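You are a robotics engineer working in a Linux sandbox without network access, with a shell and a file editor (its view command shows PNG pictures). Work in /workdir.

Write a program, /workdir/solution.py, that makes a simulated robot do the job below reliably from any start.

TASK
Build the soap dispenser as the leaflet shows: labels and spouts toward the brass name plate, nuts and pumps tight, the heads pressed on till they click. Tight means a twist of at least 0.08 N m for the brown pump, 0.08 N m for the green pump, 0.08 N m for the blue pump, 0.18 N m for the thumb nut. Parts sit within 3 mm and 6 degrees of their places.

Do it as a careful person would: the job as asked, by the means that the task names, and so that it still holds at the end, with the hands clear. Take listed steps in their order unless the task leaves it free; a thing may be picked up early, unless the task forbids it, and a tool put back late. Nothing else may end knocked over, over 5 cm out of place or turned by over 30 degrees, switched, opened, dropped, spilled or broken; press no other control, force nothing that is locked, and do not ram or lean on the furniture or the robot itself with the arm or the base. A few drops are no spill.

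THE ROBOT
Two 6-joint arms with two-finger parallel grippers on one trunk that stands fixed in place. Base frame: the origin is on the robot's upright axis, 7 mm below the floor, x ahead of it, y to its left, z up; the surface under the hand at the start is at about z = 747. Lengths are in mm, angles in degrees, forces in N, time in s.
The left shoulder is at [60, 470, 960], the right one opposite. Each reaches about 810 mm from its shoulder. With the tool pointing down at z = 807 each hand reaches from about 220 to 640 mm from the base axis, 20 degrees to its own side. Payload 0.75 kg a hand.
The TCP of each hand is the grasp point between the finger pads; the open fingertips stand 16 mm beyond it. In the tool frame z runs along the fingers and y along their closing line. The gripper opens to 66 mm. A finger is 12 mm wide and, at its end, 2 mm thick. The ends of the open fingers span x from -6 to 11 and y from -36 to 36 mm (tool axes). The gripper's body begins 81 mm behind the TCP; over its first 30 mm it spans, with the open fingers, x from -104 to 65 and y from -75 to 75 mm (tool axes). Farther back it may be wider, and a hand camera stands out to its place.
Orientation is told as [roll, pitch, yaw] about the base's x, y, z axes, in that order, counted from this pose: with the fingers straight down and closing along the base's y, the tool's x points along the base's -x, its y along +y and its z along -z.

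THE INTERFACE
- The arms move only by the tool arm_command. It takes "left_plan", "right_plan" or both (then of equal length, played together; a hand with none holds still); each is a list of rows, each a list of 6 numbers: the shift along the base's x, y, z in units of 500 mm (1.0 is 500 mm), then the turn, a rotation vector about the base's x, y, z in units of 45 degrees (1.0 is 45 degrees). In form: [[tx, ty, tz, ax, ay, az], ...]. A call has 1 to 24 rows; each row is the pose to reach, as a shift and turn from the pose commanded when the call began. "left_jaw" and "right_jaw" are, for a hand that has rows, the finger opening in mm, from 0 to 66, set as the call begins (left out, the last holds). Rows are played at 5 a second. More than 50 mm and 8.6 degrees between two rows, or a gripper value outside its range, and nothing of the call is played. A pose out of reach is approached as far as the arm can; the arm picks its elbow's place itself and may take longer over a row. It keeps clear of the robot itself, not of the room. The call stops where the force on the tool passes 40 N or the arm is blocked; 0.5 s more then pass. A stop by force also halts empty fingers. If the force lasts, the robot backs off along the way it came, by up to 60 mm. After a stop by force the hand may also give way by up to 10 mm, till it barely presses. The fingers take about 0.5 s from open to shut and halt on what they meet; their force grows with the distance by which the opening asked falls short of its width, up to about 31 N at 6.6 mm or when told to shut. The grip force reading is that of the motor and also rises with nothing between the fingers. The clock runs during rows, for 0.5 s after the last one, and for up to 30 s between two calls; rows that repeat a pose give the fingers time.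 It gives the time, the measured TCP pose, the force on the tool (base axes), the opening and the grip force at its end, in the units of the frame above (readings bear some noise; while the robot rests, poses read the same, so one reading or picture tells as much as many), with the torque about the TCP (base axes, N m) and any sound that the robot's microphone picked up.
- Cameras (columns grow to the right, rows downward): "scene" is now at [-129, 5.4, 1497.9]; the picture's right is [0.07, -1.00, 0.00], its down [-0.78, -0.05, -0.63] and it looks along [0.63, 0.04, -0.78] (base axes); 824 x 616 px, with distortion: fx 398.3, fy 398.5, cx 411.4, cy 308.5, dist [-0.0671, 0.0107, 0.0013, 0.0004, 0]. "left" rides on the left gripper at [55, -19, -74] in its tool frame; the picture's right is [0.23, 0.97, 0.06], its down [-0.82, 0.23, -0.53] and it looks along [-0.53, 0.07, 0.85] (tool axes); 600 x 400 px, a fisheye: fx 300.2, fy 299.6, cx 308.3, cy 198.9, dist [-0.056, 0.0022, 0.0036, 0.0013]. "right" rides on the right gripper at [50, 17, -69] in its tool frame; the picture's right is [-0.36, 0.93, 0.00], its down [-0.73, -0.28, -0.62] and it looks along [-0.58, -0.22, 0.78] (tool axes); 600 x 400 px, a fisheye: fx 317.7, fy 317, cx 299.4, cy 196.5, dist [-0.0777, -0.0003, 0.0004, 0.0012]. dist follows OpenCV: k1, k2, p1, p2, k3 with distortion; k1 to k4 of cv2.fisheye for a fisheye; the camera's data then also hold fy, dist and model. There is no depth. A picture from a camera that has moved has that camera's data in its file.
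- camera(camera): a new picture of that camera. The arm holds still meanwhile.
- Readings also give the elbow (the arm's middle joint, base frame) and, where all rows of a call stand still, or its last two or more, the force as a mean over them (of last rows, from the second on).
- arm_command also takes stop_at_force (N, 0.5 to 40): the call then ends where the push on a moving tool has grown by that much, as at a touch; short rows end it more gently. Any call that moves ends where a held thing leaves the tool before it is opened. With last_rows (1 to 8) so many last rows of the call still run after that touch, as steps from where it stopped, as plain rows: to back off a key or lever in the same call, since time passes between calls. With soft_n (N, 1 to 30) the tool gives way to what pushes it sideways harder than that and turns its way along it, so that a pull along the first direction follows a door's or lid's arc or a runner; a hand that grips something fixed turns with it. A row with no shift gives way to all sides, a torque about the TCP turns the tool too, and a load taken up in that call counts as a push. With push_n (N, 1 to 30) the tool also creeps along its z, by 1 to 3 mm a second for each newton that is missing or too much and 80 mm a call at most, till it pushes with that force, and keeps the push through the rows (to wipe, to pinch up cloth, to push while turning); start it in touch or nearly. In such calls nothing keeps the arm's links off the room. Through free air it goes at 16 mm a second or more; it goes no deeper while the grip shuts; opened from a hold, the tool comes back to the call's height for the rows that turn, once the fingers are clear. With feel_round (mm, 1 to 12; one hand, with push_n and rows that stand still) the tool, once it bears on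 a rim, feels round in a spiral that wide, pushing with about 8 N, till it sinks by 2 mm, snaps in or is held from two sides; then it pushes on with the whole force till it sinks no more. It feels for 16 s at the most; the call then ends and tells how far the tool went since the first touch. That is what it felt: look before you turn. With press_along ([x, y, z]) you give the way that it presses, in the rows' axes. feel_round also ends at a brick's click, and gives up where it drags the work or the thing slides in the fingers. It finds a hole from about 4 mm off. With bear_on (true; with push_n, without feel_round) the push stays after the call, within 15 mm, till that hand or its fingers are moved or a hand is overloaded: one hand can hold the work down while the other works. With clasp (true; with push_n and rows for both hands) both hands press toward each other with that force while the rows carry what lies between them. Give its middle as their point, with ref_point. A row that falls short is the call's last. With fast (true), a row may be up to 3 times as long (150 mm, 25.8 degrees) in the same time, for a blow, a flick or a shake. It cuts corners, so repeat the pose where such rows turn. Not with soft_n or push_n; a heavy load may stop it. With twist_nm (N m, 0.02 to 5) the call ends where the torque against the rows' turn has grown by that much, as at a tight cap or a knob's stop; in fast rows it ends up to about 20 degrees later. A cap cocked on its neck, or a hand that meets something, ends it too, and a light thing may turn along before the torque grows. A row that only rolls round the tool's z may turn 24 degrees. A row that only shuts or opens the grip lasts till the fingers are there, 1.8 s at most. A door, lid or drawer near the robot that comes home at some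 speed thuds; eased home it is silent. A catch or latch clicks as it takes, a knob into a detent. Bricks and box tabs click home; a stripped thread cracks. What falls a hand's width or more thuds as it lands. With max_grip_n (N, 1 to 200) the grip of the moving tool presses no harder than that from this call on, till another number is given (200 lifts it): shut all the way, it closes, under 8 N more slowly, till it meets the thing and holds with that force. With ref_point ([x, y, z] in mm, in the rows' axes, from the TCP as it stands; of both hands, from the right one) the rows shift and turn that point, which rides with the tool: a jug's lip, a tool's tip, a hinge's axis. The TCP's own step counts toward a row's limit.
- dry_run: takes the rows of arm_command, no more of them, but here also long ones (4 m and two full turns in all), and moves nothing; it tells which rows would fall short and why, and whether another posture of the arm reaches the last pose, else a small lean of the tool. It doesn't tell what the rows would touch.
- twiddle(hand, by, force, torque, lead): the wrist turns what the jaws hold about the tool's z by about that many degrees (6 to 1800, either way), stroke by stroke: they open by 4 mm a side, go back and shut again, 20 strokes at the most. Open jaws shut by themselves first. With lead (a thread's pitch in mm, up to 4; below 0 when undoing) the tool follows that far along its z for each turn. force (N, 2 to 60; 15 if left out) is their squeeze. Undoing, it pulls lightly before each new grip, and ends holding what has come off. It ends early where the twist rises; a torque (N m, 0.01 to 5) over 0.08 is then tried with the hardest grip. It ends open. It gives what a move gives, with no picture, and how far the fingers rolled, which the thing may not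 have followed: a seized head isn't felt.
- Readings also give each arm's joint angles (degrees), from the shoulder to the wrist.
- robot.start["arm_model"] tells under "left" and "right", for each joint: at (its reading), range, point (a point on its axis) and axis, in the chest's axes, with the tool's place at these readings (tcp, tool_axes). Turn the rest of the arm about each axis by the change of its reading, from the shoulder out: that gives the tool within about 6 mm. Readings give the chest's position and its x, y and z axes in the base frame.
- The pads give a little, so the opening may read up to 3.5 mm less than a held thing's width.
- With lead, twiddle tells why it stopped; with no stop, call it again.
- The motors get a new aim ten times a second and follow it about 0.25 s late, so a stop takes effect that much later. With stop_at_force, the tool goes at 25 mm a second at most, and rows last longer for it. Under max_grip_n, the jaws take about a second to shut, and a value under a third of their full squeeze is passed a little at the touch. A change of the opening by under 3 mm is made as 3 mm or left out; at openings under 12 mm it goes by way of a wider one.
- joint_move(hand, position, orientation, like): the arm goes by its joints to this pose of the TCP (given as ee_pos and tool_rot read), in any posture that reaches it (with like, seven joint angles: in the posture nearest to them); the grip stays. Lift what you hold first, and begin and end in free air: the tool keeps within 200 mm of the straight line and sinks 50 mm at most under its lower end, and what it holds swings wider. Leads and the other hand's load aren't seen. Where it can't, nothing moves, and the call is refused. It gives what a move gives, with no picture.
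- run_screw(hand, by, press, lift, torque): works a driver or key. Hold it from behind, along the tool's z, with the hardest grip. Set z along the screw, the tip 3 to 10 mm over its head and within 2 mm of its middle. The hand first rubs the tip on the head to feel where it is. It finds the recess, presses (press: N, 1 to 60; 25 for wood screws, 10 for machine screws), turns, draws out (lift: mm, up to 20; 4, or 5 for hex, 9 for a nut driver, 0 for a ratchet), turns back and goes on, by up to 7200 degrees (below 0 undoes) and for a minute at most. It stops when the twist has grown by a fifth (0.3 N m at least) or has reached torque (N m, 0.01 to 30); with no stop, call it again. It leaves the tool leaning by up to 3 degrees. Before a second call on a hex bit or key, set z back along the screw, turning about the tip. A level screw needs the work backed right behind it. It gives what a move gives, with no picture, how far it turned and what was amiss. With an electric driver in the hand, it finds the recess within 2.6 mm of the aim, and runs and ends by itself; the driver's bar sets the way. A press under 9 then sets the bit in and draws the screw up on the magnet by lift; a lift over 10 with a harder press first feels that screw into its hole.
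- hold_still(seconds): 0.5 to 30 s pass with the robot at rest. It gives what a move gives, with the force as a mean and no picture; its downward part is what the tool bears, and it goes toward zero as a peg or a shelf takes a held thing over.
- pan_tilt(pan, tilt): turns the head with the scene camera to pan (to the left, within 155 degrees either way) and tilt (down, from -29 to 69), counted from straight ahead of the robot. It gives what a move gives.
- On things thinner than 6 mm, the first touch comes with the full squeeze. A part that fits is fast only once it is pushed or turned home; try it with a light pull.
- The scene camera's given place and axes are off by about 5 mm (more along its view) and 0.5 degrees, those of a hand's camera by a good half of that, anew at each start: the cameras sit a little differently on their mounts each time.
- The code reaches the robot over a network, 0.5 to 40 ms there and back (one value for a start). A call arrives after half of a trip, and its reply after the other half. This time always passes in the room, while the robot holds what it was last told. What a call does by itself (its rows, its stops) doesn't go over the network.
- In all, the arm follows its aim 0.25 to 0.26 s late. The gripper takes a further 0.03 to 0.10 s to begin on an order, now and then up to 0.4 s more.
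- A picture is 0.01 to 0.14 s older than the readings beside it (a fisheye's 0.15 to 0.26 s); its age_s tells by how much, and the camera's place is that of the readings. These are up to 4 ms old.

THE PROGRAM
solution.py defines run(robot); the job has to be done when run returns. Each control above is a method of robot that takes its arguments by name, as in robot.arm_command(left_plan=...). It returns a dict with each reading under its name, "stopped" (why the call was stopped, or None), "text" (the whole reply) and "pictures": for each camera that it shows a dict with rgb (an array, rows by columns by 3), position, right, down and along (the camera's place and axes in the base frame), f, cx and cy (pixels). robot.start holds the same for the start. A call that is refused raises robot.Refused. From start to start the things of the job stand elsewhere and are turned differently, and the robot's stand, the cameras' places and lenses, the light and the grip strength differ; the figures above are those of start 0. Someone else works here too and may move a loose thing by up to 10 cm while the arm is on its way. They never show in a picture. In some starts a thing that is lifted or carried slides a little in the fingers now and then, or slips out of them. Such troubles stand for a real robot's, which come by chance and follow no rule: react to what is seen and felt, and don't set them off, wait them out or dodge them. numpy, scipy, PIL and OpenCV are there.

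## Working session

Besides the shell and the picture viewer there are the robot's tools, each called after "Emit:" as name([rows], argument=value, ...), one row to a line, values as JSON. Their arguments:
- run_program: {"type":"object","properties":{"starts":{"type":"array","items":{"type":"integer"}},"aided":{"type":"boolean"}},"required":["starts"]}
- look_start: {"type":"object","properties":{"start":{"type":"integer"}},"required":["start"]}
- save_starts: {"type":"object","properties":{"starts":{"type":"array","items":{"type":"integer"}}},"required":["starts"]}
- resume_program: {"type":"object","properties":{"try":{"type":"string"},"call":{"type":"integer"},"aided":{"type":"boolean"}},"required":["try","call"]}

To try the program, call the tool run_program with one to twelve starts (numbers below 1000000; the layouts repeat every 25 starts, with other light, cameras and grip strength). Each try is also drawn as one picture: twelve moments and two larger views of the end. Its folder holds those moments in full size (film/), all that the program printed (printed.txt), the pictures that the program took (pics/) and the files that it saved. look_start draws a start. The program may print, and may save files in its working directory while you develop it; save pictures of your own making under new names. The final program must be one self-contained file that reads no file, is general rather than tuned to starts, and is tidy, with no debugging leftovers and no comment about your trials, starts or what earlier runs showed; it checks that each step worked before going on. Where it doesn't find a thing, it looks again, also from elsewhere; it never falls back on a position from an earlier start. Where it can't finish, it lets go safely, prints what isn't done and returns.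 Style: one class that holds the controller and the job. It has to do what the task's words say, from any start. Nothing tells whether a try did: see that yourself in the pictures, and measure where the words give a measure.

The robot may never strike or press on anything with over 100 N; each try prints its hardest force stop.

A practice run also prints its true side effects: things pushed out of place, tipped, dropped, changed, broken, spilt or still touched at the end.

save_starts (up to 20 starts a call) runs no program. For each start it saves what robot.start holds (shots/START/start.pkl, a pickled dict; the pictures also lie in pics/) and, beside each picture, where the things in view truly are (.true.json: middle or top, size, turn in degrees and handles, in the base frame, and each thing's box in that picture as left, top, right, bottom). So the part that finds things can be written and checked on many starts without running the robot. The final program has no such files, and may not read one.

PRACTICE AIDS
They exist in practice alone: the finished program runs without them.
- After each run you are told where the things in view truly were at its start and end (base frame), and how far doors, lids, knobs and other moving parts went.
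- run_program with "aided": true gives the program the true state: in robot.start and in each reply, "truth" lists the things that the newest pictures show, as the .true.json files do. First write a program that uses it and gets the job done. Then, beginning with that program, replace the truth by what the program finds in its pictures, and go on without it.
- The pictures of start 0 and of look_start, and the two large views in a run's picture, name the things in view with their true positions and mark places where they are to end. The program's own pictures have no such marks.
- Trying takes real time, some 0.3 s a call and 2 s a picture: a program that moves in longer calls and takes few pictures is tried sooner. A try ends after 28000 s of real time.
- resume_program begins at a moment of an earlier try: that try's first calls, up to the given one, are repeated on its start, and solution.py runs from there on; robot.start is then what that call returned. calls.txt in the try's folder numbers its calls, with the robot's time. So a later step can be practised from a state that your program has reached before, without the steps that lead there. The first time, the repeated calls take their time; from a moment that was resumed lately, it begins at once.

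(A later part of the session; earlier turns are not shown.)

```bash
cd /workdir && cat src/50_state.py src/55_seeing.py
```

```text
COLOURS = dict(brown=BROWN, green=GREEN, blue=BLUE)
SLACK = np.array([0.8, 0.8, 0.8, 0.15, 0.15, 0.15])
CELL, STROKE, GYRATION = 15, 158, 81
SURE, GOOD_FIT, POOR_FIT = 0.6, 0.5, 0.3


class Dispenser:
    """The controller and the job."""

    def __init__(self, robot):
        self.robot, self.reading = robot, robot.start
        self.random = np.random.default_rng(0)
        self.covariance, self.frames, self.things = np.zeros((0, 0)), [], []
        self.table = self.add_frame(shift(Z * 741), (0, 0, 10, 0, 0, 0))
        self.scene = self.add_frame(ROOM, (5, 5, 8, 0.5, 0.5, 0.5), tint=None)
        self.arms = [self.add_arm(name) for name in ("left", "right")]
        self.deck_top, self.deck_contrast = self.arms[0].shoulder[2, 3] - 127, None
        self.deck = placed(DECK, shift(Z * self.deck_top))
        self.fixtures = np.concatenate([self.deck] + [
            placed(rod(0, -130, 20, 95, BLACK).solids, arm.shoulder) for arm in self.arms])
        self.cells = grid(range(185, 800, CELL), range(-690, 640, CELL), [0])
        self.unseen, self.bare = np.ones(len(self.cells)), np.zeros(len(self.cells))
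        self.ceiling, self.reserved, self.clicks, self.mishaps = 210, [], 0, 0
        self.site = self.home = None
        self.leaflet = self.add_thing("leaflet", make_leaflet(), PALE)
        self.base = self.add_thing("base", make_base(), SLATE)
        self.stand = self.add_thing("pump stand", make_stand(), WOOD)
        self.bar = self.add_thing("lock bar", make_bar(), PALE, [(0, 0, 107.5)])
        self.bottles, self.pumps, self.heads = (
            [self.add_thing(f"{colour} {kind}", make(paint), paint, [(x, 0, level)])
             for (colour, paint), x in zip(COLOURS.items(), POCKETS)]
            for kind, make, level in (("bottle", make_bottle, 12), ("pump", make_pump, 120),
                                      ("head", make_head, 146)))
        self.nuts = [self.add_thing(f"{name} nut", make_nut(), BRASS, grid(POSTS, [0], [113.5]))
                     for name in ("first", "second")]
        self.parts = self.bottles + [self.bar] + self.nuts + self.pumps + self.heads
        for bottle, pump, head in zip(self.bottles, self.pumps, self.heads):
            pump.support, head.support = bottle, pump

    # What is known, and how well

    def add_slot(self, sigma):
        slot = len(self.covariance) + np.arange(6)
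        self.covariance = np.pad(self.covariance, (0, 6))
        self.covariance[slot, slot] = np.square(sigma)
        return slot

    def add_frame(self, pose, sigma, **more):
        self.frames.append(Record(pose=pose, slot=self.add_slot(sigma), **more))
        return self.frames[-1]

    def add_arm(self, name):
        shoulder = shift(np.add(self.reading["chest position"],
                                self.reading["arm_model"][name]["point"][1]))
        view = make_view(self.reading["pictures"][name])
        mount = invert(self.read_tool(name)) @ view.pose
        arm = Record(name=name, shoulder=shoulder, lag=np.zeros(6), load=None, parked=False,
                     grip=None, haven=None, view=view, stiction=np.ones(6), bias=np.zeros(6),
                     slot=self.add_slot((1, 0.7, 0.8, 2.5, 2.5, 2.5)),
                     root=self.add_frame(shoulder, (5, 5, 2.5, 0.3, 0.3, 0)),
                     slack=self.add_frame(ROOM, SLACK),
                     camera=self.add_frame(mount, (2.5, 2.5, 3, 0.35, 0.35, 0.35), tint=None))
        arm.joints = inverse(invert(shoulder) @ self.read_tool(name))
        arm.fingers = self.add_frame(ROOM, np.zeros(6), name=name, kind="fingers", paint=BLACK,
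                                     hand=arm, mounted=False, done=False)
        return arm

    def add_thing(self, name, body, paint, places=()):
        kind = name.split()[-1]
        twins = TWINS.get(kind, ROOM[None])
        self.things.append(self.add_frame(
            ROOM, np.zeros(6), name=name, kind=kind, shape=body, paint=paint, places=places,
            rests=grounded(body, RESTS.get(kind, ROOM[None])), twins=twins,
            votes=np.zeros(len(twins)), round=kind in ("nut", "pump"), grips=GRIPS.get(kind),
            fitting=FITTINGS.get(kind), support=None, seat=shift(-100 * Z), found=False, upset=0, hand=None,
            mounted=False, fast=False, done=False, fit=0, trust=0))
        return self.things[-1]

    def read_tool(self, name):
        pose = shift(self.reading[f"{name}_ee_pos"])
        angles = self.reading[f"{name}_tool_rot"]
        pose[:3, :3] = Rotation.from_euler("xyz", angles, degrees=True).as_matrix()
        return pose @ DOWN

    def opening(self, arm):
        return self.reading[f"{arm.name}_opening"]

    def tool(self, arm):
        """Where the tool truly is."""
        return arm.root.pose @ forward(arm.joints + arm.bias)[2] @ arm.slack.pose

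    def parent(self, thing):
        """The frame that holds a thing's pose: a tool, the base or the room."""
        return self.tool(thing.hand) if thing.hand else self.base.pose if thing.mounted else ROOM

    def pose(self, thing):
        return self.parent(thing) @ thing.pose

    def solids(self, thing, grow=0.0):
        return placed(thing.shape.solids, self.pose(thing), grow)

    def riders(self, thing):
        """The parts that are done and make one body with a thing."""
        return [part for part in self.parts if part.done and thing is self.base]

    def whole(self, thing):
        return join(thing.shape, *[moved(part.shape, part.pose) for part in self.riders(thing)])

    def known(self):
        return [thing for thing in self.things if thing.found]

    def loosen(self, frame, sigma):
        """Adds doubt about a frame: along each of its axes, or along each of some steps."""
        steps = sigma if np.ndim(sigma) == 2 else np.diag(sigma)
        self.covariance[np.ix_(frame.slot, frame.slot)] += steps.T @ steps

    def freedom(self, thing, reach=1):
        """The steps that a thing may well have made unseen, within what holds it."""
        if thing.hand:
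            swing = leverage(ROOM, shift(11 * Z), thing.pose[:3, 3])[:, 4] * 6 * reach
            spin = np.r_[0, 0, 0, thing.pose[:3, 2]] * 10 * (thing.kind == "head")
            return np.r_[4 * np.eye(6)[[0, 2]], [swing, spin]] * (thing.kind != "fingers")
        if thing.mounted:
            return np.diag([0.5, 0.5, 1, 0, 0, 8 if thing.kind == "head" else 2 * (not thing.round)])
        tipped = 3 * bool(thing.upset)
        return np.diag([2.5 * reach, 2.5 * reach, tipped, tipped, tipped, 3 * np.sqrt(reach)])

    def jolt(self, size):
        """Allows for the base and its parts having shifted under the hand."""
        self.loosen(self.base, (size, size, 0, 0, 0, size / 2))
        for part in self.riders(self.base):
            self.loosen(part, self.freedom(part) * (0.5, 0.5, 0, 0, 0, 0.3))

    def assume(self, thing, pose, sigma, hand=None, under=None):
        """Starts the estimate of a thing afresh: in a hand, on the table or on the base."""
        thing.pose, thing.hand, thing.found, thing.mounted = pose, hand, True, under is self.base
        link = np.eye(len(self.covariance))
        link[thing.slot] = 0
        if under is self.table:
            link[np.ix_(thing.slot, under.slot)] = leverage(ROOM, under.pose, pose[:3, 3])
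        self.covariance = link @ self.covariance @ link.T
        self.loosen(thing, sigma)

    def correct(self, step):
        for frame in self.frames:
            frame.pose = nudge(frame.pose, step[frame.slot])
        for arm in self.arms:
            arm.bias = arm.bias + step[arm.slot]

    def call(self, control, **arguments):
        """Runs a control. An arm's small unmodelled errors change as it travels."""
        self.reading = getattr(self.robot, control)(**arguments)
        self.clicks += any(word in str(self.reading.get("heard")) for word in ("snap", "click"))
        for arm in self.arms:
            joints = inverse(invert(arm.shoulder) @ self.read_tool(arm.name))
            kept = np.exp(-length(joints - arm.joints) / 60 - 0.03)
            arm.joints, slot = joints, arm.slack.slot
            arm.slack.pose = nudge(ROOM, gap(arm.slack.pose, ROOM) * kept)
            self.covariance[slot] *= kept
            self.covariance[:, slot] *= kept
            self.loosen(arm.slack, SLACK * np.sqrt(1 - kept ** 2))
        return self.reading

    # Seeing

    def snap(self, arm):
        """A new picture from an arm's camera, or from the scene camera if there is no arm."""
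        name = arm.name if arm else "scene"
        view = make_view(self.robot.camera(camera=name)["pictures"][name])
        view.arm, view.given = arm, view.pose
        self.aim(view)
        self.screen(view)
        camera = arm.camera if arm else self.scene
        spots = grid(range(230, 720, 14), range(-520, 520, 14), [self.table.pose[2, 3]])
        spots = spots[inside(view, project(view, spots))]
        spots = spots[~hidden(self.screens(view), view.pose[:3, 3], spots)]
        if len(spots) > 40 or camera.tint is None:
            tint = tints(sample(view.image, project(view, spots)))
            camera.tint = np.median(tint[tint[:, 2] >= np.percentile(tint[:, 2], 40)], 0)
        if not arm:
            spots = grid(range(-50, 150, 14), range(-250, 250, 14), [self.deck_top])
            tint = tints(sample(view.image, project(view, spots)))
            self.deck_contrast = np.median(tint, 0) - camera.tint
        appraise(view, camera.tint, self.deck_contrast)
        return view

    def aim(self, view):
        arm = view.arm
        view.pose = self.tool(arm) @ arm.camera.pose if arm else view.given @ self.scene.pose

    def screen(self, view):
        for arm in self.arms:
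            arm.fingers.shape = join(*[moved(body, shift(Y * side * self.opening(arm) / 2))
                                       for side, body in FINGERS.items()])
        view.solids = {thing.name: self.solids(thing, 0.7)
                       for thing in self.known() + [arm.fingers for arm in self.arms]}
        view.solids["deck"] = self.deck

    def screens(self, view, thing=None):
        own = [part.name for part in [thing, *self.riders(thing)] if part]
        return np.concatenate([solids for name, solids in view.solids.items() if name not in own])

    def sensitivity(self, view, thing):
        """The step of a thing against the camera, for each error in the estimate."""
        matrix, arm, pivot = np.zeros((6, len(self.covariance))), view.arm, self.pose(thing)[:3, 3]
        matrix[:, thing.slot] = leverage(self.parent(thing), thing.pose, pivot)
        if thing.mounted:
            matrix[:, self.base.slot] = leverage(ROOM, self.base.pose, pivot)
        if not arm:
            matrix[:, self.scene.slot] = -leverage(view.given, self.scene.pose, pivot)
            return matrix
        tool = self.tool(arm)
        matrix[:, arm.camera.slot] = -leverage(tool, arm.camera.pose, pivot)
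        if not thing.hand:
            joints = arm.joints + arm.bias
            lever = leverage(arm.root.pose, forward(joints)[2], pivot)
            matrix[:, arm.slot] = -lever @ jacobian(joints)
            matrix[:, arm.root.slot] = -leverage(ROOM, arm.root.pose, pivot)
            matrix[:, arm.slack.slot] = -leverage(tool, arm.slack.pose, pivot)
        return matrix

    def look(self, arm=None):
        """Takes a picture, follows the known things in it and seeks those that are missing."""
        view = self.snap(arm)
        if arm and not arm.load and self.opening(arm) > 15:
            self.follow(view, arm.fingers)
        sizes = {}
        for thing in self.known():
            thing.fit = 0
            if thing.hand in (None, arm):
                part = visible(view, thing.shape, self.pose(thing), self.screens(view, thing))
                sizes[thing.name] = extent(view, part, self.pose(thing))
        for thing in sorted(self.known(), key=lambda thing: -sizes.get(thing.name, 0)):
            if sizes.get(thing.name, 0) > 8:
                self.judge(view, thing, self.follow(view, thing))
        for thing in self.things:
            for leaning in range(max(thing.upset, 1)):
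                if not thing.hand and not thing.mounted and thing.trust < SURE:
                    self.seek(view, thing, leaning)
        cells = carry(self.table.pose, self.cells)
        quality = sight(view, self.screens(view), cells, Z)
        self.unseen *= 1 - 0.9 * quality
        self.bare += quality * sample(view.paints[TABLE], project(view, cells))
        self.note("look", view)
        return view

    def follow(self, view, thing):
        """Fits a thing near where it is expected. A good fit goes into the estimate."""
        def search(samples, reach, lead):
            play = matrix[:, thing.slot] @ self.freedom(thing, reach).T
            wider, samples = doubt + play @ play.T + 0.7 ** 2 * np.eye(6), thinned(samples, 120)
            jitter = np.linalg.cholesky(wider).T
            seeds = nudge(pose, self.random.normal(0, 1.2, (400, 6)) @ jitter)
            best = climb(lambda poses: likeness(view, samples, thing.paint, poses), seeds,
                         jitter / 2, self.random)
            other = fit_edges(view, body, best, pose, wider, screens)
            return other if other.fit > sighting.fit + lead else sighting

        pose, body, screens = self.pose(thing), self.whole(thing), self.screens(view, thing)
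        matrix, held = self.sensitivity(view, thing), bool(view.arm) and thing is view.arm.load
        doubt = matrix @ self.covariance @ matrix.T + 0.4 ** 2 * np.eye(6)
        sighting = fit_edges(view, body, pose, pose, doubt, screens)
        scale = view.focal[0] / length(pose[:3, 3] - view.pose[:3, 3])
        blur = np.sqrt(np.trace(doubt[:3, :3]))
        if len(sighting.part.edges) and (sighting.fit < 0.65 or blur * scale > 6):
            sighting = search(sighting.part, 1, 0.025 if held else 0.05)
            if sighting.fit < 0.45 and not thing.mounted and (scale > 1.5 or thing is self.base):
                sighting = search(body if held else sighting.part, 6, 0.12)
        sighting.fit *= sighting.share > 0.2 or length(gap(sighting.pose, pose)) < 4
        sighting.fit **= 0.55 if held else 1  # a load is out of focus and in the shade
        if sighting.fit > GOOD_FIT:
            if not held or self.changed(view, sighting):
                self.absorb(view, thing, sighting)
        elif (blur > 11 or scale < 0.5 or grazing(view, pose[:3, 3])
              or colouring(view, sighting.part, pose, BLACK) > -0.5):
            sighting.share = 0
        return sighting

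    def changed(self, view, sighting):
        """Whether a hand's load shows in a new place. The same sight twice tells nothing more."""
        arm, edges = view.arm, sighting.part.edges
        if arm.sighted is not None:
            _, pixels, normals, weights = trace(view, edges, sighting.pose)
            offsets = np.sum((pixels - trace(view, edges, view.pose @ arm.sighted)[1]) * normals, -1)
            if np.average(offsets ** 2, weights=weights) < 1.9 ** 2:
                return False
            self.note("slid", arm.load, np.average(offsets ** 2, weights=weights) ** 0.5)
            self.loosen(arm.load, self.freedom(arm.load) / 2)
        arm.sighted = invert(view.pose) @ sighting.pose
        return True

    def absorb(self, view, thing, sighting):
        """The filter's update. A thing that is far from where it should be has been moved,
        if it can move that way; otherwise the sighting counts less."""
        weights, force = edge_pull(view, sighting.part.edges, sighting.pose, 1)
        relative, offset = invert(view.pose) @ sighting.pose, np.zeros(len(self.covariance))
        for stage in range(6):
            matrix = self.sensitivity(view, thing)
            miss = gap(view.pose @ relative, self.pose(thing)) + matrix @ offset
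            doubt = matrix @ self.covariance @ matrix.T
            damping = np.linalg.inv(np.eye(6) + weights @ doubt)
            pull = damping @ (force + weights @ miss)
            surprise = pull @ doubt @ pull / 20
            if surprise > 1 and stage == 0 and not thing.done:
                self.note("jump", thing, sighting.pose, pull @ doubt @ pull, *miss)
                own = np.linalg.solve(matrix[:, thing.slot], miss[:, None])
                ways = self.freedom(thing) / np.maximum(length(self.freedom(thing)), 1)[:, None]
                self.loosen(thing, (0.5 + 2 * abs(unit(ways) @ own)) * ways)
            elif surprise > 1 and stage < 3 and thing.paint != BLACK:
                self.note("odd", thing, int(20 * surprise))
                weights, force = weights / (2 * surprise), force / (2 * surprise)
            else:
                step = self.covariance @ matrix.T @ pull
                self.correct(step - offset)
                self.aim(view)
                offset = step
        link = matrix @ self.covariance
        self.covariance -= link.T @ (damping @ weights + weights @ damping.T) / 2 @ link
        self.screen(view)

    def judge(self, view, thing, sighting):
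        """Notes how well a thing suits the picture, and which way its mark faces."""
        thing.fit = sighting.fit
        if sighting.fit <= GOOD_FIT and sighting.share > 0.6:
            thing.trust *= 0 if sighting.fit < POOR_FIT else 0.8 if thing.trust < SURE else 1
        if sighting.fit > GOOD_FIT:
            thing.trust = max(thing.trust, sighting.worth)
            thing.votes += [marking(view, thing.shape, thing.paint, self.pose(thing) @ twin,
                                    self.screens(view, thing)) for twin in thing.twins]
            best = thing.votes.argmax()
            thing.pose, thing.votes = thing.pose @ thing.twins[best], np.roll(thing.votes, -best)

    def stances(self, thing, leaning):
        """Poses in which to look for a thing: its usual one, or any after an upset."""
        rests = thing.rests if thing.upset else thing.rests[:1]
        if leaning:
            rests = turn(self.random.normal(0, 22, (300, 3))) @ self.random.choice(rests, 300)
            rests = shift(110 * Z * self.random.random((300, 1)) ** 6) @ grounded(thing.shape, rests)
        elif thing is self.bar:
            rests = shift(np.outer((14, 0)[:1 + thing.upset], Z))
        return self.table.pose @ rests

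    def seek(self, view, thing, leaning):
        """Searches the picture for a thing, flat on the table or leaning on something."""
        body, before = self.whole(thing), thing.pose
        others = [other for other in without(self.known(), [thing, *self.riders(thing)])
                  if other.trust]
        blanked = blank(view, [(other.shape, self.pose(other), other.paint) for other in others
                               if other.paint in (thing.paint, *PAINTS[thing.paint][2])])
        screens = np.concatenate([self.deck] + [view.solids[other.name] for other in others])
        taken = np.concatenate([self.deck] + [self.solids(other, -1) for other in others
                                              if other.trust > SURE])
        middle = thing.shape.skin[thing.shape.skin[:, 7] == thing.paint, :3].mean(0)
        size = length(thing.shape.skin[:, :3] - middle).mean()
        jitter = np.diag(np.repeat([2 + size / 10, min(500 / size, 30)], 3)
                         * (1, 1, leaning, leaning / 2, leaning / 2, 1))
        doubt = np.diag((5, 5, 6, 6, 6, 5) if thing.upset else (5, 5, 3, 1, 1, 5)) ** 2
        coarse, best = moved(thinned(body, 130), shift(-middle)), None
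        yaws = (-120, -60) if thing is self.leaflet else (0, 360)
        seeds = guesses(blanked, thing, self.stances(thing, leaning), yaws, screens,
                        self.random) @ shift(middle)
        for _ in range(6 if thing.upset else 3):
            if len(seeds) < 20 or (best and best.fit > 0.7 + 0.1 * thing.upset):
                break
            pose = climb(lambda poses: likeness(blanked, coarse, thing.paint, poses)
                         * in_area(thing, poses[..., :3, 3]), seeds, jitter, self.random)
            seeds = seeds[(length(seeds[:, :3, 3] - pose[:3, 3]) > 20 + size)
                          | (seeds[:, :3, 2] @ pose[:3, 2] < (0.7 if thing.upset else -1))]
            overlap = np.mean(clearance(taken, carry(pose, coarse.skin[:, :3])) < 0)
            pose = pose @ shift(-middle)
            sighting = fit_edges(blanked, body, pose, pose, doubt, self.screens(view, thing))
            sighting.worth *= 1 - 0.1 * leaning - 0.05 * (pose[2, 2] < thing.rests[0, 2, 2] - 0.5)
            self.note("seek", thing, pose, sighting.fit, sighting.share, sighting.worth, overlap,
                      slant(pose[:3, 2]) / 100)
            if (sighting.fit * min(0.5 + sighting.share, 1) > GOOD_FIT + 0.05 * leaning
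                    and sighting.share > 0.4 and overlap < 0.1
                    and sighting.worth > (best.worth if best else 0)):
                best, start = sighting, pose
        if best and best.worth > thing.trust + 0.04:
            tipped = 8 if leaning else 2 if thing.upset else 0.25
            self.assume(thing, start, (30, 30, tipped, tipped, tipped, 15), under=self.table)
            thing.votes[:] = 0
            self.absorb(view, thing, best)
            thing.pose = max(thing.pose @ thing.twins, key=lambda pose: pose[:, 0] @ before[:, 0])
            self.judge(view, thing, best)

    def note(self, *what):
        pass
```

```bash
cd /workdir && cat src/60_moving.py src/65_finding.py
```

```text
    # Moving. Paths are lists of joint angles as the arm reads them.

    def solve(self, arm, poses):
        return inverse(invert(arm.root.pose) @ poses @ invert(arm.slack.pose)) - arm.bias

    def obstacles(self, *but):
        """The solids of the room and of the things in it. The table's top comes first."""
        return np.concatenate([placed(TABLE_TOP, self.table.pose), self.fixtures]
                              + [self.solids(thing) for thing in without(self.known(), but)
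                                 if not thing.hand])

    def balls(self, arm, jaw=0):
        """The balls of a hand and its load."""
        load = hull(arm.load, arm.load.pose) if arm.load else np.zeros((0, 4))
        return np.r_[hand_balls(max(jaw, self.opening(arm))), load]

    def room(self, arm, path, balls, solids):
        """The free distance round the forearm and the hand's balls, at each posture."""
        elbow, wrist, tool = forward(path + arm.bias)
        forearm = carry(arm.root.pose, np.linspace(wrist, elbow, 5, axis=-2))
        points = np.concatenate([carry(arm.root.pose @ tool, balls[:, :3]), forearm], -2)
        return np.min(clearance(solids, points) - np.r_[balls[:, 3], [40] * 5], -1)

    def band(self, arm, joints):
        return friction(joints)[0] * arm.stiction

    def play(self, arm, path, jaw=None, force=None, **options):
        """Runs a path and tells whether it was stopped.

        The rows aim past each joint's dead band, and past its give under the force.
        """
        start, lag, plan = commanded(arm.joints, arm.lag), arm.lag, [np.zeros(6)]
        for before, joints in zip([arm.joints, *path], path):
            band = self.band(arm, joints)
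            moves = abs(joints - before) > 0.02
            lag = np.where(moves, np.sign(joints - before) * band, np.clip(lag, -band, band))
            if force is not None:
                lag = give(joints, force)
            step = gap(commanded(joints, lag), start)
            count = int(max(length((step - plan[-1]).reshape(2, 3)) / (47, 8.1))) + 1
            plan += list(np.linspace(plan[-1], step, count + 1)[1:])
        if jaw is not None:
            options[f"{arm.name}_jaw"] = float(jaw)
        return self.send(arm, plan[1:], path[-1] + lag, **options)

    def send(self, arm, steps, aim, **options):
        """Plays steps from the commanded pose, which end with the joints aimed at these angles."""
        plan = np.array([*steps[:23], steps[:24][-1]]) / np.repeat([500, 45], 3)
        reply = self.call("arm_command", **{f"{arm.name}_plan": plan.tolist()}, **options)
        stopped = bool(reply["stopped"]) or "out of reach" in reply["text"] or len(steps) > 24
        arm.lag = -friction(arm.joints)[1] * bool(reply["stopped"]) if stopped else aim - arm.joints
        return stopped

    def roll(self, arm, angle, pace=23, pitch=0, **options):
        """Turns the wrist alone to an angle, following a thread. Tells whether it was stopped."""
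        start, by = commanded(arm.joints, arm.lag), angle - arm.joints[5] - arm.lag[5]
        step = np.r_[start[:3, 2] * pitch / 360, start[:3, 2]] * by
        aim = inverse(nudge(start, step)) - friction(arm.joints)[1]
        steps = np.linspace(0 * step, step, int(abs(by) / pace) + 2)[1:]
        return self.send(arm, steps, aim, **options)

    def swing(self, arm, path, jaw=None):
        """Runs a path through free air. What the joints fall short shows their friction."""
        before = arm.lag / self.band(arm, arm.joints)
        if self.play(arm, path, jaw):
            raise RuntimeError(f"the {arm.name} arm was stopped: {self.reading['stopped']}")
        if self.reading[f"{arm.name}_force"][2] > 15:
            raise RuntimeError(f"the {arm.name} hand has come down on something")
        band, short = self.band(arm, arm.joints), path[-1] - arm.joints
        change = (arm.lag - short) / band - np.clip(before, -1, 1)
        if length(path[-1] - path[0]) < 15 and abs(before[1]) < 1.5:
            learnt = 0.5 * short * change / (change ** 2 + 1) / np.maximum(band, 0.5)
            arm.stiction = np.clip(arm.stiction * np.exp(np.clip(learnt, -0.2, 0.2)), 0.6, 2.2)
        arm.lag = np.clip(arm.lag, -band, band)

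    def stay(self, arm, rows=1, **options):
        """Holds the commanded pose, while the fingers or a push do their work."""
        options[f"{arm.name}_plan"] = [[0.0] * 6] * rows
        return self.call("arm_command", **options)

    def jaw(self, arm, opening, **options):
        self.stay(arm, 3, **{f"{arm.name}_jaw": float(opening)}, **options)

    def push(self, arm, joints, force):
        self.play(arm, [joints] * 3, force=-Z * force)

    def line(self, arm, goal, pace=20):
        """A straight path to a tool pose, with so many mm to a row."""
        step = gap(goal, self.tool(arm))
        count = int(np.clip(max(length(step[:3]) / pace, length(step[3:]) / 5) + 1, 1, 20))
        path = self.solve(arm, nudge(self.tool(arm), np.linspace(0 * step, step, count + 1)[1:]))
        if headroom(path).min() < -8:
            raise RuntimeError(f"the {arm.name} hand can't reach its goal")
        return path

    def glide(self, arm, goal, pace=20):
        self.swing(arm, self.line(arm, goal, pace))

    def trim(self, arm, goal, tip=ROOM):
        """Corrects a small sideways miss of a point of the tool without the sticky shoulder."""
        joints, weights = arm.joints + arm.bias, np.array([1, 1, 0.2, 0.7, 0.7, 1.5])
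        here = self.tool(arm) @ tip
        rates = leverage(arm.root.pose, forward(joints)[2], here[:3, 3]) @ jacobian(joints)
        rates = rates * weights[:, None] * (1, 0, 1, 1, 1, 1)
        step = np.linalg.solve(rates.T @ rates + 0.3 * np.eye(6),
                               rates.T @ (gap(goal @ tip, here) * weights))
        self.swing(arm, [arm.joints + step * (abs(step) > 0.02)])

    def settle(self, arm, goal, tolerance=1.0, pace=20):
        """Brings the tool to a pose in free air, creeping up on it against the friction."""
        for _ in range(6):
            miss = gap(goal, self.tool(arm))
            if abs(miss[2]) > 1 + tolerance or length(miss) > 5:
                self.glide(arm, goal, pace)
            elif max(length(miss[:2]), length(miss[3:])) > tolerance:
                self.trim(arm, goal)
            else:
                break

    def route(self, arm, goal, jaw):
        """A path to a posture that keeps the arm and its load clear of everything."""
        balls, solids, ends = self.balls(arm, jaw), self.obstacles(), np.array([arm.joints, goal])
        spare, best, found = self.room(arm, ends, balls, solids), None, 0
        for attempt in range(300):
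            raising = self.random.uniform(0, min(4 * attempt, 40), (2, 1))
            vias = ends + raising * (0, -1, 0.3, 0, 0.7, 0)
            vias += self.random.normal(0, min(attempt / 6, 15), (2, 6)) * (0.5, 0, 1, 0.5, 0.7, 1)
            path = through(np.r_[ends[:1], np.clip(vias, LOWEST, HIGHEST), ends[1:]])
            places = forward(refined(path, 3))[2][:, :3, 3]
            needed = np.min(spare[:, None] - 2 + length(places - places[[0, -1], None]) / 5, 0)
            lack = np.max(np.minimum(needed, 35) - self.room(arm, refined(path, 3), balls, solids))
            cost = len(path) + 10 * max(lack, 0)
            if not best or cost < best.cost:
                best = Record(path=path[1:], cost=cost, lack=lack)
            found += lack <= 0
            if found > 3 or (found and not attempt):
                break
        if best.lack > 8:
            raise RuntimeError(f"no free way for the {arm.name} hand")
        return best.path

    def travel(self, arm, goal, jaw=None):
        """Takes an arm to a posture, after parking the other one."""
        for other in self.arms:
            if other is not arm and not other.parked:
                self.park(other)
        arm.parked = False
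        self.follow_route(arm, goal, jaw)

    def follow_route(self, arm, goal, jaw):
        path, arm.haven = self.route(arm, goal, jaw or 0), None
        for piece in np.array_split(path, len(path) // 17 + 1):
            self.swing(arm, piece, jaw)
        arm.haven = self.tool(arm)[:3, 3]

    def retreat(self, arm):
        """Takes a hand straight back to where its last travel ended."""
        tool = self.tool(arm)
        if arm.haven is not None and length(arm.haven - tool[:3, 3]) > 10:
            self.glide(arm, shift(arm.haven - tool[:3, 3]) @ tool, 12)

    def park(self, arm):
        side = np.sign(arm.shoulder[1, 3])
        self.follow_route(arm, inverse(shift((200, 50 * side, 100)) @ DOWN), None)
        arm.parked = True

    # Finding things

    def inspect(self, points, normals, weights, arm=None, distance=(200, 340), choices=40):
        """Looks from where a hand's camera best sees these points of a surface."""
        count, solids, options = 600, self.obstacles(), []
        astray = any(not thing.trust for thing in (self.base, self.stand, *self.bottles))
        lowest = self.table.pose[2, 3] + max(self.ceiling, 150 * astray)
        for arm in [arm] if arm else self.arms:
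            targets = self.random.choice(points, count, p=weights / weights.sum())
            lean, tilt, spin = self.random.uniform((-35, -15, -150), (35, 70, 150), (count, 3)).T
            poses = (turn(Z, heading(targets - arm.shoulder[:3, 3])) @ turn(X, lean)
                     @ turn(Y, -tilt) @ DOWN @ turn(Z, spin))
            eyes = poses @ arm.camera.pose @ shift(Z * self.random.uniform(*distance, (count, 1)))
            poses = shift(targets - eyes[:, :3, 3]) @ poses
            path, balls = self.solve(arm, poses), self.balls(arm)
            fine = (headroom(path) > 8) & (poses[:, 2, 3] > lowest)
            path, poses = path[fine][:choices], poses[fine][:choices]
            if not len(path):
                continue
            for joints, pose, room in zip(path, poses, self.room(arm, path, balls, solids)):
                arm.view.pose = pose @ arm.camera.pose
                screens = np.r_[solids, placed(arm.fingers.shape.solids, pose)]
                gain = weights @ sight(arm.view, screens, points, normals) * (room > 30)
                effort = 1 + length(joints - arm.joints) / 600 + 0.3 * arm.parked
                options.append(Record(arm=arm, joints=joints, worth=gain / effort))
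        best = max(options, key=lambda option: option.worth, default=None)
        if best and best.worth > 0:
            self.travel(best.arm, best.joints)
            self.look(best.arm)

    def overview(self):
        for arm in self.arms:
            if not arm.parked:
                self.park(arm)
        self.look()

    def scan(self, weights, arm=None, choices=40):
        """Looks at the table where it hasn't been seen well."""
        weights = weights * (self.unseen + 1e-3) * (self.bare > -0.3) + 1e-9
        chosen = self.random.choice(len(weights), 500, p=weights / weights.sum())
        points = carry(self.table.pose, self.cells[chosen] + 10 * Z)
        self.inspect(points, Z, np.ones(len(points)), arm, choices=choices)

    def survey(self):
        """Finds everything, and teaches the filter each arm's errors from a few postures."""
        self.call("pan_tilt", pan=0, tilt=52)
        self.overview()
        for arm in self.arms:
            for _ in range(6):
                points = np.array([thing.pose[:3, 3] + 40 * Z for thing in self.known()
                                   if thing.trust] + [(400, 0, 800)])
                self.inspect(points, Z, np.exp(-length(points - arm.shoulder[:3, 3]) / 300), arm,
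                             (240, 380), choices=4)
                self.ceiling -= 8
        for thing in self.things[1:]:
            self.find(thing)
        self.ceiling, self.home = 70, self.stand.pose
        self.fixtures = np.r_[self.fixtures, placed(BAR_REST, self.bar.pose)]

    def examine(self, thing, paints=range(BLUE + 1)):
        """Takes a close look at a thing, or at its faces with these paints."""
        skin = moved(thing.shape, self.pose(thing)).skin
        skin = thinned(shape(skin=[skin[np.isin(skin[:, 7], paints)]]), 150).skin
        size = length(np.ptp(skin[:, :3], axis=0))
        self.inspect(skin[:, :3] + 2 * skin[:, 3:6], skin[:, 3:6], skin[:, 6],
                     distance=(130 + size / 2, 280 + size / 2))

    def find(self, thing):
        """Looks for a thing till it is beyond doubt: where it was, then ever farther off and
        in ever stranger stances."""
        if thing.found and not thing.trust:
            self.unseen[:] = 1
        for attempt in range(24):
            if thing.trust > SURE - attempt / 200:
                break
            thing.upset = max(thing.upset, min(attempt // (2 if thing.found else 8), 2))
            if thing.trust and attempt % 3 < 2:
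                self.examine(thing)
            elif attempt % 6 == 2:
                self.overview()
            else:
                centre = thing.pose[:2, 3] if thing.found else (420, 0)
                radius = 100 + 40 * attempt if thing.found else 600
                self.scan(np.exp(-(length(self.cells[:, :2] - centre) / radius) ** 2))
        else:
            raise LookupError(f"the {thing.name} is nowhere to be seen")
        if thing.round and abs(thing.pose[2, 2]) < 0.9:
            thing.pose = thing.pose @ turn(Z, heading(-thing.pose[2]))

    def read_mark(self, thing):
        """Finds a thing and its label or plate, and tells whether its front is beyond doubt."""
        for attempt in range(7):
            self.find(thing)
            lead = thing.votes[0] - thing.votes[1:].max(initial=0 if attempt < 3 else -np.inf)
            if lead > 100 or len(thing.twins) == 1 or slant(thing.pose[:3, 2]) > 30:
                return True
            self.examine(thing, MARKS)
        return False
```

```bash
cd /workdir && cat src/70_handling.py
```

```text
    # Planning moves

    def table_edge(self):
        """The outline of the bare table that has been seen, as an upright solid."""
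        bare = np.uint8(self.bare > 0.3).reshape(len(set(self.cells[:, 0])), -1)
        bare = cv2.morphologyEx(bare, cv2.MORPH_OPEN, np.ones((5, 5)), borderValue=0)
        return np.insert(ConvexHull(self.cells[bare.ravel() > 0, :2]).equations, 2, 0, 1)[None]

    def effort(self, arm, tools):
        tilt = slant(-tools[..., :3, 2])
        return strain(self.solve(arm, tools)) + np.where(tilt > 76, np.inf, (tilt / 50) ** 2)

    def takings(self, arm, thing, grips, others):
        """Grips on a thing where the hand fits in, and their costs: the easiest and some more."""
        tools = self.pose(thing) @ np.array([grip.pose for grip in grips])
        costs = self.effort(arm, tools) + [grip.cost for grip in grips]
        jaws = np.array([grip.jaw for grip in grips]) * np.isfinite(costs)
        solids = np.r_[others, self.solids(thing)]
        for jaw in set(jaws) - {0}:
            room = self.room(arm, self.solve(arm, tools[jaws == jaw]), hand_balls(jaw), solids)
            costs[jaws == jaw] += np.where(room < 0, np.inf, np.exp(-abs(room)))
        costs += self.random.uniform(0, 0.2 + self.mishaps, len(grips))
        usable = np.argsort(costs)[:np.isfinite(costs).sum()]
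        usable = np.r_[usable[:40], self.random.permutation(usable[40:])[:40]]
        return [grips[index] for index in usable], costs[usable]

    def access(self, thing, others):
        """The cost of the easiest way to take a thing from among these solids."""
        best = np.inf
        for arm in self.arms:
            for grip, cost in zip(*self.takings(arm, thing, thing.grips, others)):
                way = cost + 1.5 < best and self.way(arm, thing, thing.pose, grip, others, 0)
                best = min(best, cost + way.risk) if way else best
        return best

    def way(self, arm, thing, pose, grip, others, rise):
        """The shifts that lead out from a grip on a thing at this pose, and their risk.

        With a rise, the thing is in the dispenser and the way leads that far straight up.
        """
        tool, balls = pose @ grip.pose, hand_balls(grip.jaw)
        solids = others if thing.hand else np.r_[others, placed(thing.shape.solids, pose)]
        if self.room(arm, self.solve(arm, tool[None]), balls, solids)[0] < 0:
            return None
        flat = [unit(axis * (1, 1, 0)) for axis in (-tool[:3, 2], pose[:3, 2], -pose[:3, 2])]
        direct = [70 * Z, -80 * tool[:3, 2]] + [130 * pose[:3, 2]] * int(0.2 < pose[2, 2] < 0.98)
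        outs, ways = direct + [size * axis for size in (70, 150) for axis in flat], []
        for rank, out in enumerate([rise * Z] if rise else outs):
            shifts = np.outer((0, 0.12, 0.3, 0.5, 0.75, 1), out)
            if rank >= len(direct):
                shifts = shifts[[0, 1, 2, 3, 5, 5]] + np.outer((0, 12, 12, 12, 12, 60), Z)
            path = self.solve(arm, shift(shifts) @ tool)
            if headroom(path).min() < 0:
                continue
            room = self.room(arm, path, balls, solids[1:])
            if not rise:
                track = refined(np.r_[shifts, shifts[-1:] + 45 * Z], 4)
                load = clearance(others[1:], hull(thing, pose)[:, :3] + track[:, None]).min(-1)
                load += np.where(length(track) < 20, 3, -3)
                room = np.minimum(room, load[1:].reshape(-1, 4).min(-1))
            if room.min() > 0 and room[-1] > 4:
                ways.append(Record(shifts=shifts, risk=rank / 5 + 3 * np.exp(-room / 3).max()))
                if room.min() > 4:
                    break
        return min(ways, key=lambda way: way.risk, default=None)

    def plan(self, thing, goals, grips, costs=0, rise=0, keep_off=()):
        """The easiest move of a thing to one of the goals: an arm, a grip and both ways."""
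        others, moves = self.obstacles(thing), []
        crowded = np.concatenate([others, *keep_off])
        for arm in [thing.hand] if thing.hand else self.arms:
            if thing.hand:
                usable = [altered(arm.grip, pose=invert(thing.pose))]
                taking, ways_in = 0, {0: Record(risk=0)}
            else:
                (usable, taking), ways_in = self.takings(arm, thing, grips, others), {}
            poses = np.reshape([grip.pose for grip in usable], (-1, 4, 4))
            totals = (taking + self.effort(arm, goals[:, None] @ poses)
                      + np.reshape(costs, (-1, 1)) + 0.2 * arm.parked)
            trials = np.zeros(len(goals))
            for row, column in zip(*np.unravel_index(np.argsort(totals, None), totals.shape)):
                total, grip = totals[row, column], usable[column]
                if trials.sum() > 200 or total + 0.3 >= min([move.cost for move in moves] + [np.inf]):
                    break
                if trials[row] > 3 + 400 / len(goals):
                    continue
                if column not in ways_in:
                    ways_in[column] = self.way(arm, thing, self.pose(thing), grip, others,
                                               thing.mounted and thing.fitting.rise)
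                way_in = ways_in[column]
                way_out = way_in and self.way(arm, thing, goals[row], grip, crowded, rise)
                trials[row] += 20 if way_out else bool(way_in)
                if way_out:
                    moves.append(Record(arm=arm, grip=grip, goal=goals[row], way_in=way_in,
                                        way_out=way_out, cost=total + way_in.risk + way_out.risk))
        return min(moves, key=lambda move: move.cost, default=None)

    def seats(self, thing):
        """The poses on the base where a part may go and no other one is."""
        taken = [other.seat[:3, 3] for other in self.parts if other.mounted and other is not thing]
        return np.concatenate([shift(place) @ thing.fitting.spins for place in thing.places
                               if all(length(spot - place) > 5 for spot in taken)])

    def free_spots(self, thing, rests, keep_off):
        """Resting poses on bare table, and their costs for being near other things or the edge."""
        cells = self.cells[(self.bare > 0.3) & (self.cells[:, 0] < 620)
                           & (abs(self.cells[:, 1]) < 580)]
        spots = (self.table.pose @ shift(self.random.choice(cells, 2500))
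                 @ turn(Z, self.random.uniform(0, 360, 2500)) @ self.random.choice(rests, 2500))
        points = carry(spots, hull(thing, ROOM)[:, :3])
        margin = -clearance(self.table_edge(), points).max(-1) - (45 if thing.round else 30)
        solids = np.concatenate([self.obstacles(thing)[1:], *keep_off])
        shadows = points * (1, 1, 0) + carry(self.table.pose, 6 * Z)
        room = np.minimum(clearance(solids, shadows), clearance(solids, points)).min(-1)
        fine = (room > 20) & (margin > 0)
        return spots[fine], 3 * np.exp(-room[fine] / 30) + 4 * np.exp(-margin[fine] / 30)

    def plan_mount(self, thing):
        return self.plan(thing, self.site @ self.seats(thing),
                         [grip for grip in thing.grips if grip.final], rise=thing.fitting.rise)

    def onward(self, thing, poses, site):
        """Each arm's effort to mount a part from each of these poses, by its reach alone."""
        tools = np.array([grip.pose for grip in thing.grips if grip.final])
        seats, efforts = site @ self.seats(thing)[:, None] @ tools, []
        for arm in self.arms:
            mounting = np.maximum(*[self.effort(arm, shift(Z * height) @ seats)
                                    for height in (0, thing.fitting.rise)]).min(0)
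            best = np.argsort(mounting + self.random.uniform(0, 2, len(tools)))[:60]
            taking = self.effort(arm, poses[:, None] @ tools[best])
            efforts.append(np.min(taking + mounting[best], -1))
        return np.array(efforts)

    def plan_relay(self, thing, rests, waiting):
        """A move to a free spot away from the waiting things; if possible, one to mount from."""
        keep_off = self.reserved + [self.solids(other, 40) for other in waiting]
        spots, costs = self.free_spots(thing, rests, keep_off + [placed(STAND_PLACE, self.home)])
        costs += length(spots[:, :3, 3] - self.pose(thing)[:3, 3]) / 500
        costs += self.random.uniform(0, 0.5, len(costs))
        if not thing.fitting:
            return self.plan(thing, spots, thing.grips, costs, keep_off=keep_off)
        onward, moves = self.onward(thing, spots, self.site), []
        astray = 12 + length(spots[:, :2, 3] - (330, 0)) / 40
        for _ in range(8):
            move = self.plan(thing, spots, thing.grips, costs + np.minimum(onward.min(0), astray),
                             keep_off=keep_off)
            if not move:
                break
            if self.plan_mount(altered(thing, pose=move.goal, hand=None, mounted=False)):
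                return move
            moves.append(move)
            spacing = length(spots[:, :3, 3] - move.goal[:3, 3])
            costs += 2 * (spacing < 50)
            onward[onward[:, spacing < 1].min(1).argmin()] += 2
        return moves[self.random.integers(len(moves))] if moves else None

    # Picking up and putting down

    def confirm(self, arm, thing, planned):
        """Looks whether a thing still is where a move was planned for."""
        self.look(arm)
        if not thing.trust or max(departure(thing, self.pose(thing), planned)) > 15:
            raise RuntimeError(f"the {thing.name} isn't where it was")

    def shut(self, arm, thing):
        self.jaw(arm, 0)
        if abs(self.opening(arm) + 1 - arm.grip.width) > 4:
            thing.trust = thing.fit = 0
            raise RuntimeError(f"the grip missed the {thing.name}")

    def grasp(self, thing, move):
        """Closes a hand on a thing, and tells the thing's pose in it."""
        arm, grip, shifts, planned = move.arm, move.grip, move.way_in.shifts, self.pose(thing)
        self.note("move", thing, arm, move.cost, move.goal[:3, 3], grip.width,
                  slant(-(planned @ grip.pose)[:3, 2]), shifts[-1])
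        arm.grip = grip
        self.travel(arm, self.solve(arm, shift(shifts[-1]) @ planned @ grip.pose), grip.jaw)
        self.confirm(arm, thing, planned)
        path = self.solve(arm, shift(shifts) @ self.pose(thing) @ grip.pose)
        if self.room(arm, path, self.balls(arm), self.obstacles(thing)[1:]).min() < -4:
            raise RuntimeError(f"something has come in the way to the {thing.name}")
        if length(shifts[-1] * (1, 1, 0)) > 60:
            self.swing(arm, through([arm.joints, path[-2]]))
        self.settle(arm, shift(shifts[2]) @ self.pose(thing) @ grip.pose, 2)
        self.confirm(arm, thing, planned)
        self.settle(arm, self.pose(thing) @ grip.pose, 1.0, 8)
        held = invert(self.tool(arm)) @ self.pose(thing)
        self.shut(arm, thing)
        self.note("gripped", thing, self.opening(arm), gap(held, invert(grip.pose)))
        return shift(-Y * carry(held @ grip.pose, 11 * Z)) @ held

    def pick(self, thing, move):
        arm, held = move.arm, self.grasp(thing, move)
        self.assume(thing, held, (0.8, 0.3, 0.8, 0.7, 1, 0.7), hand=arm)
        arm.load, arm.sighted, start = thing, None, self.tool(arm)
        for offset in move.way_in.shifts[[1, -2, -1]]:
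            self.glide(arm, shift(offset) @ start, 12)
        self.look(arm)

    def holding(self, arm, pose):
        """The tool pose that brings the arm's load to this pose."""
        return pose @ invert(arm.load.pose)

    def release(self, arm, pose, sigma, under):
        thing, arm.load = arm.load, None
        thing.upset = 0
        self.assume(thing, pose, sigma, under=under)
        self.let_go(arm)

    def let_go(self, arm):
        self.jaw(arm, arm.grip.jaw)
        self.retreat(arm)
        self.look(arm)

    def relay(self, thing, move):
        """Carries a thing to another place on the table."""
        arm, shifts = move.arm, move.way_out.shifts
        if not thing.hand:
            self.pick(thing, move)
        self.travel(arm, self.solve(arm, self.holding(arm, shift(shifts[-1]) @ move.goal)))
        self.look(arm)
        self.settle(arm, self.holding(arm, shift(shifts[1]) @ move.goal), 2)
        self.play(arm, self.line(arm, self.holding(arm, shift(-Z) @ move.goal), 3))
        self.push(arm, arm.joints, 0)
        self.jaw(arm, self.opening(arm) + 4)
        thing.trust = 0
        self.release(arm, move.goal, (3, 3, 0.3, 0.2, 0.2, 5), self.table)

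    def set_aside(self, thing, *waiting):
        """Moves a thing to a free spot. A neighbour that keeps the hand off it goes first.

        What can't be set down in its usual stance is laid on its side, or let go a bit higher,
        or at last set down as it hangs.
        """
        for attempt in range(7):
            rests = thing.rests[:1 + (attempt > 2)]
            if not thing.hand:
                self.find(thing)
            elif attempt < 6:
                rests = shift(3 * attempt * Z) @ rests
            else:
                rests = grounded(thing.shape, shift(-self.pose(thing)[None, :3, 3]) @ self.pose(thing))
            blocker = not thing.hand and len(waiting) < 2 and self.blocker(thing, waiting)
            if blocker:
                self.set_aside(blocker, thing, *waiting)
            elif move := self.plan_relay(thing, rests, waiting):
                return self.relay(thing, move)
        raise RuntimeError(f"the {thing.name} can't be moved")

    def loose_parts(self):
        return [part for part in self.parts if not (part.mounted or part.hand or part is self.bar)]

    def distance(self, thing, solids):
        return clearance(solids, hull(thing, self.pose(thing))[:, :3]).min()

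    def blocker(self, thing, waiting):
        """The neighbour that keeps the hands off a thing, if any. The stand is the last resort."""
        cost = min(self.access(thing, self.obstacles(thing)), 15)
        movable = self.loose_parts() + [self.stand] * int(cost + 2 * self.mishaps > 9)
        others = sorted(without(movable, (thing, *waiting)),
                        key=lambda other: self.distance(thing, self.solids(other)))[:5]
        for gone in [[other] for other in others] + [others[:count] for count in range(2, 6)]:
            if cost > 3.5 and gone and self.access(thing, self.obstacles(thing, *gone)) < cost - 2.5:
                return gone[-1]
        return None

    def restore_stand(self):
        """Puts the pump stand back if it has been moved."""
        for _ in range(4):
            self.find(self.stand)
            if length(gap(self.stand.pose, self.home)) < 22:
                return
            move = self.plan(self.stand, self.home[None], self.stand.grips)
            if move:
                self.relay(self.stand, move)
        raise RuntimeError("the pump stand isn't back in its place")
```

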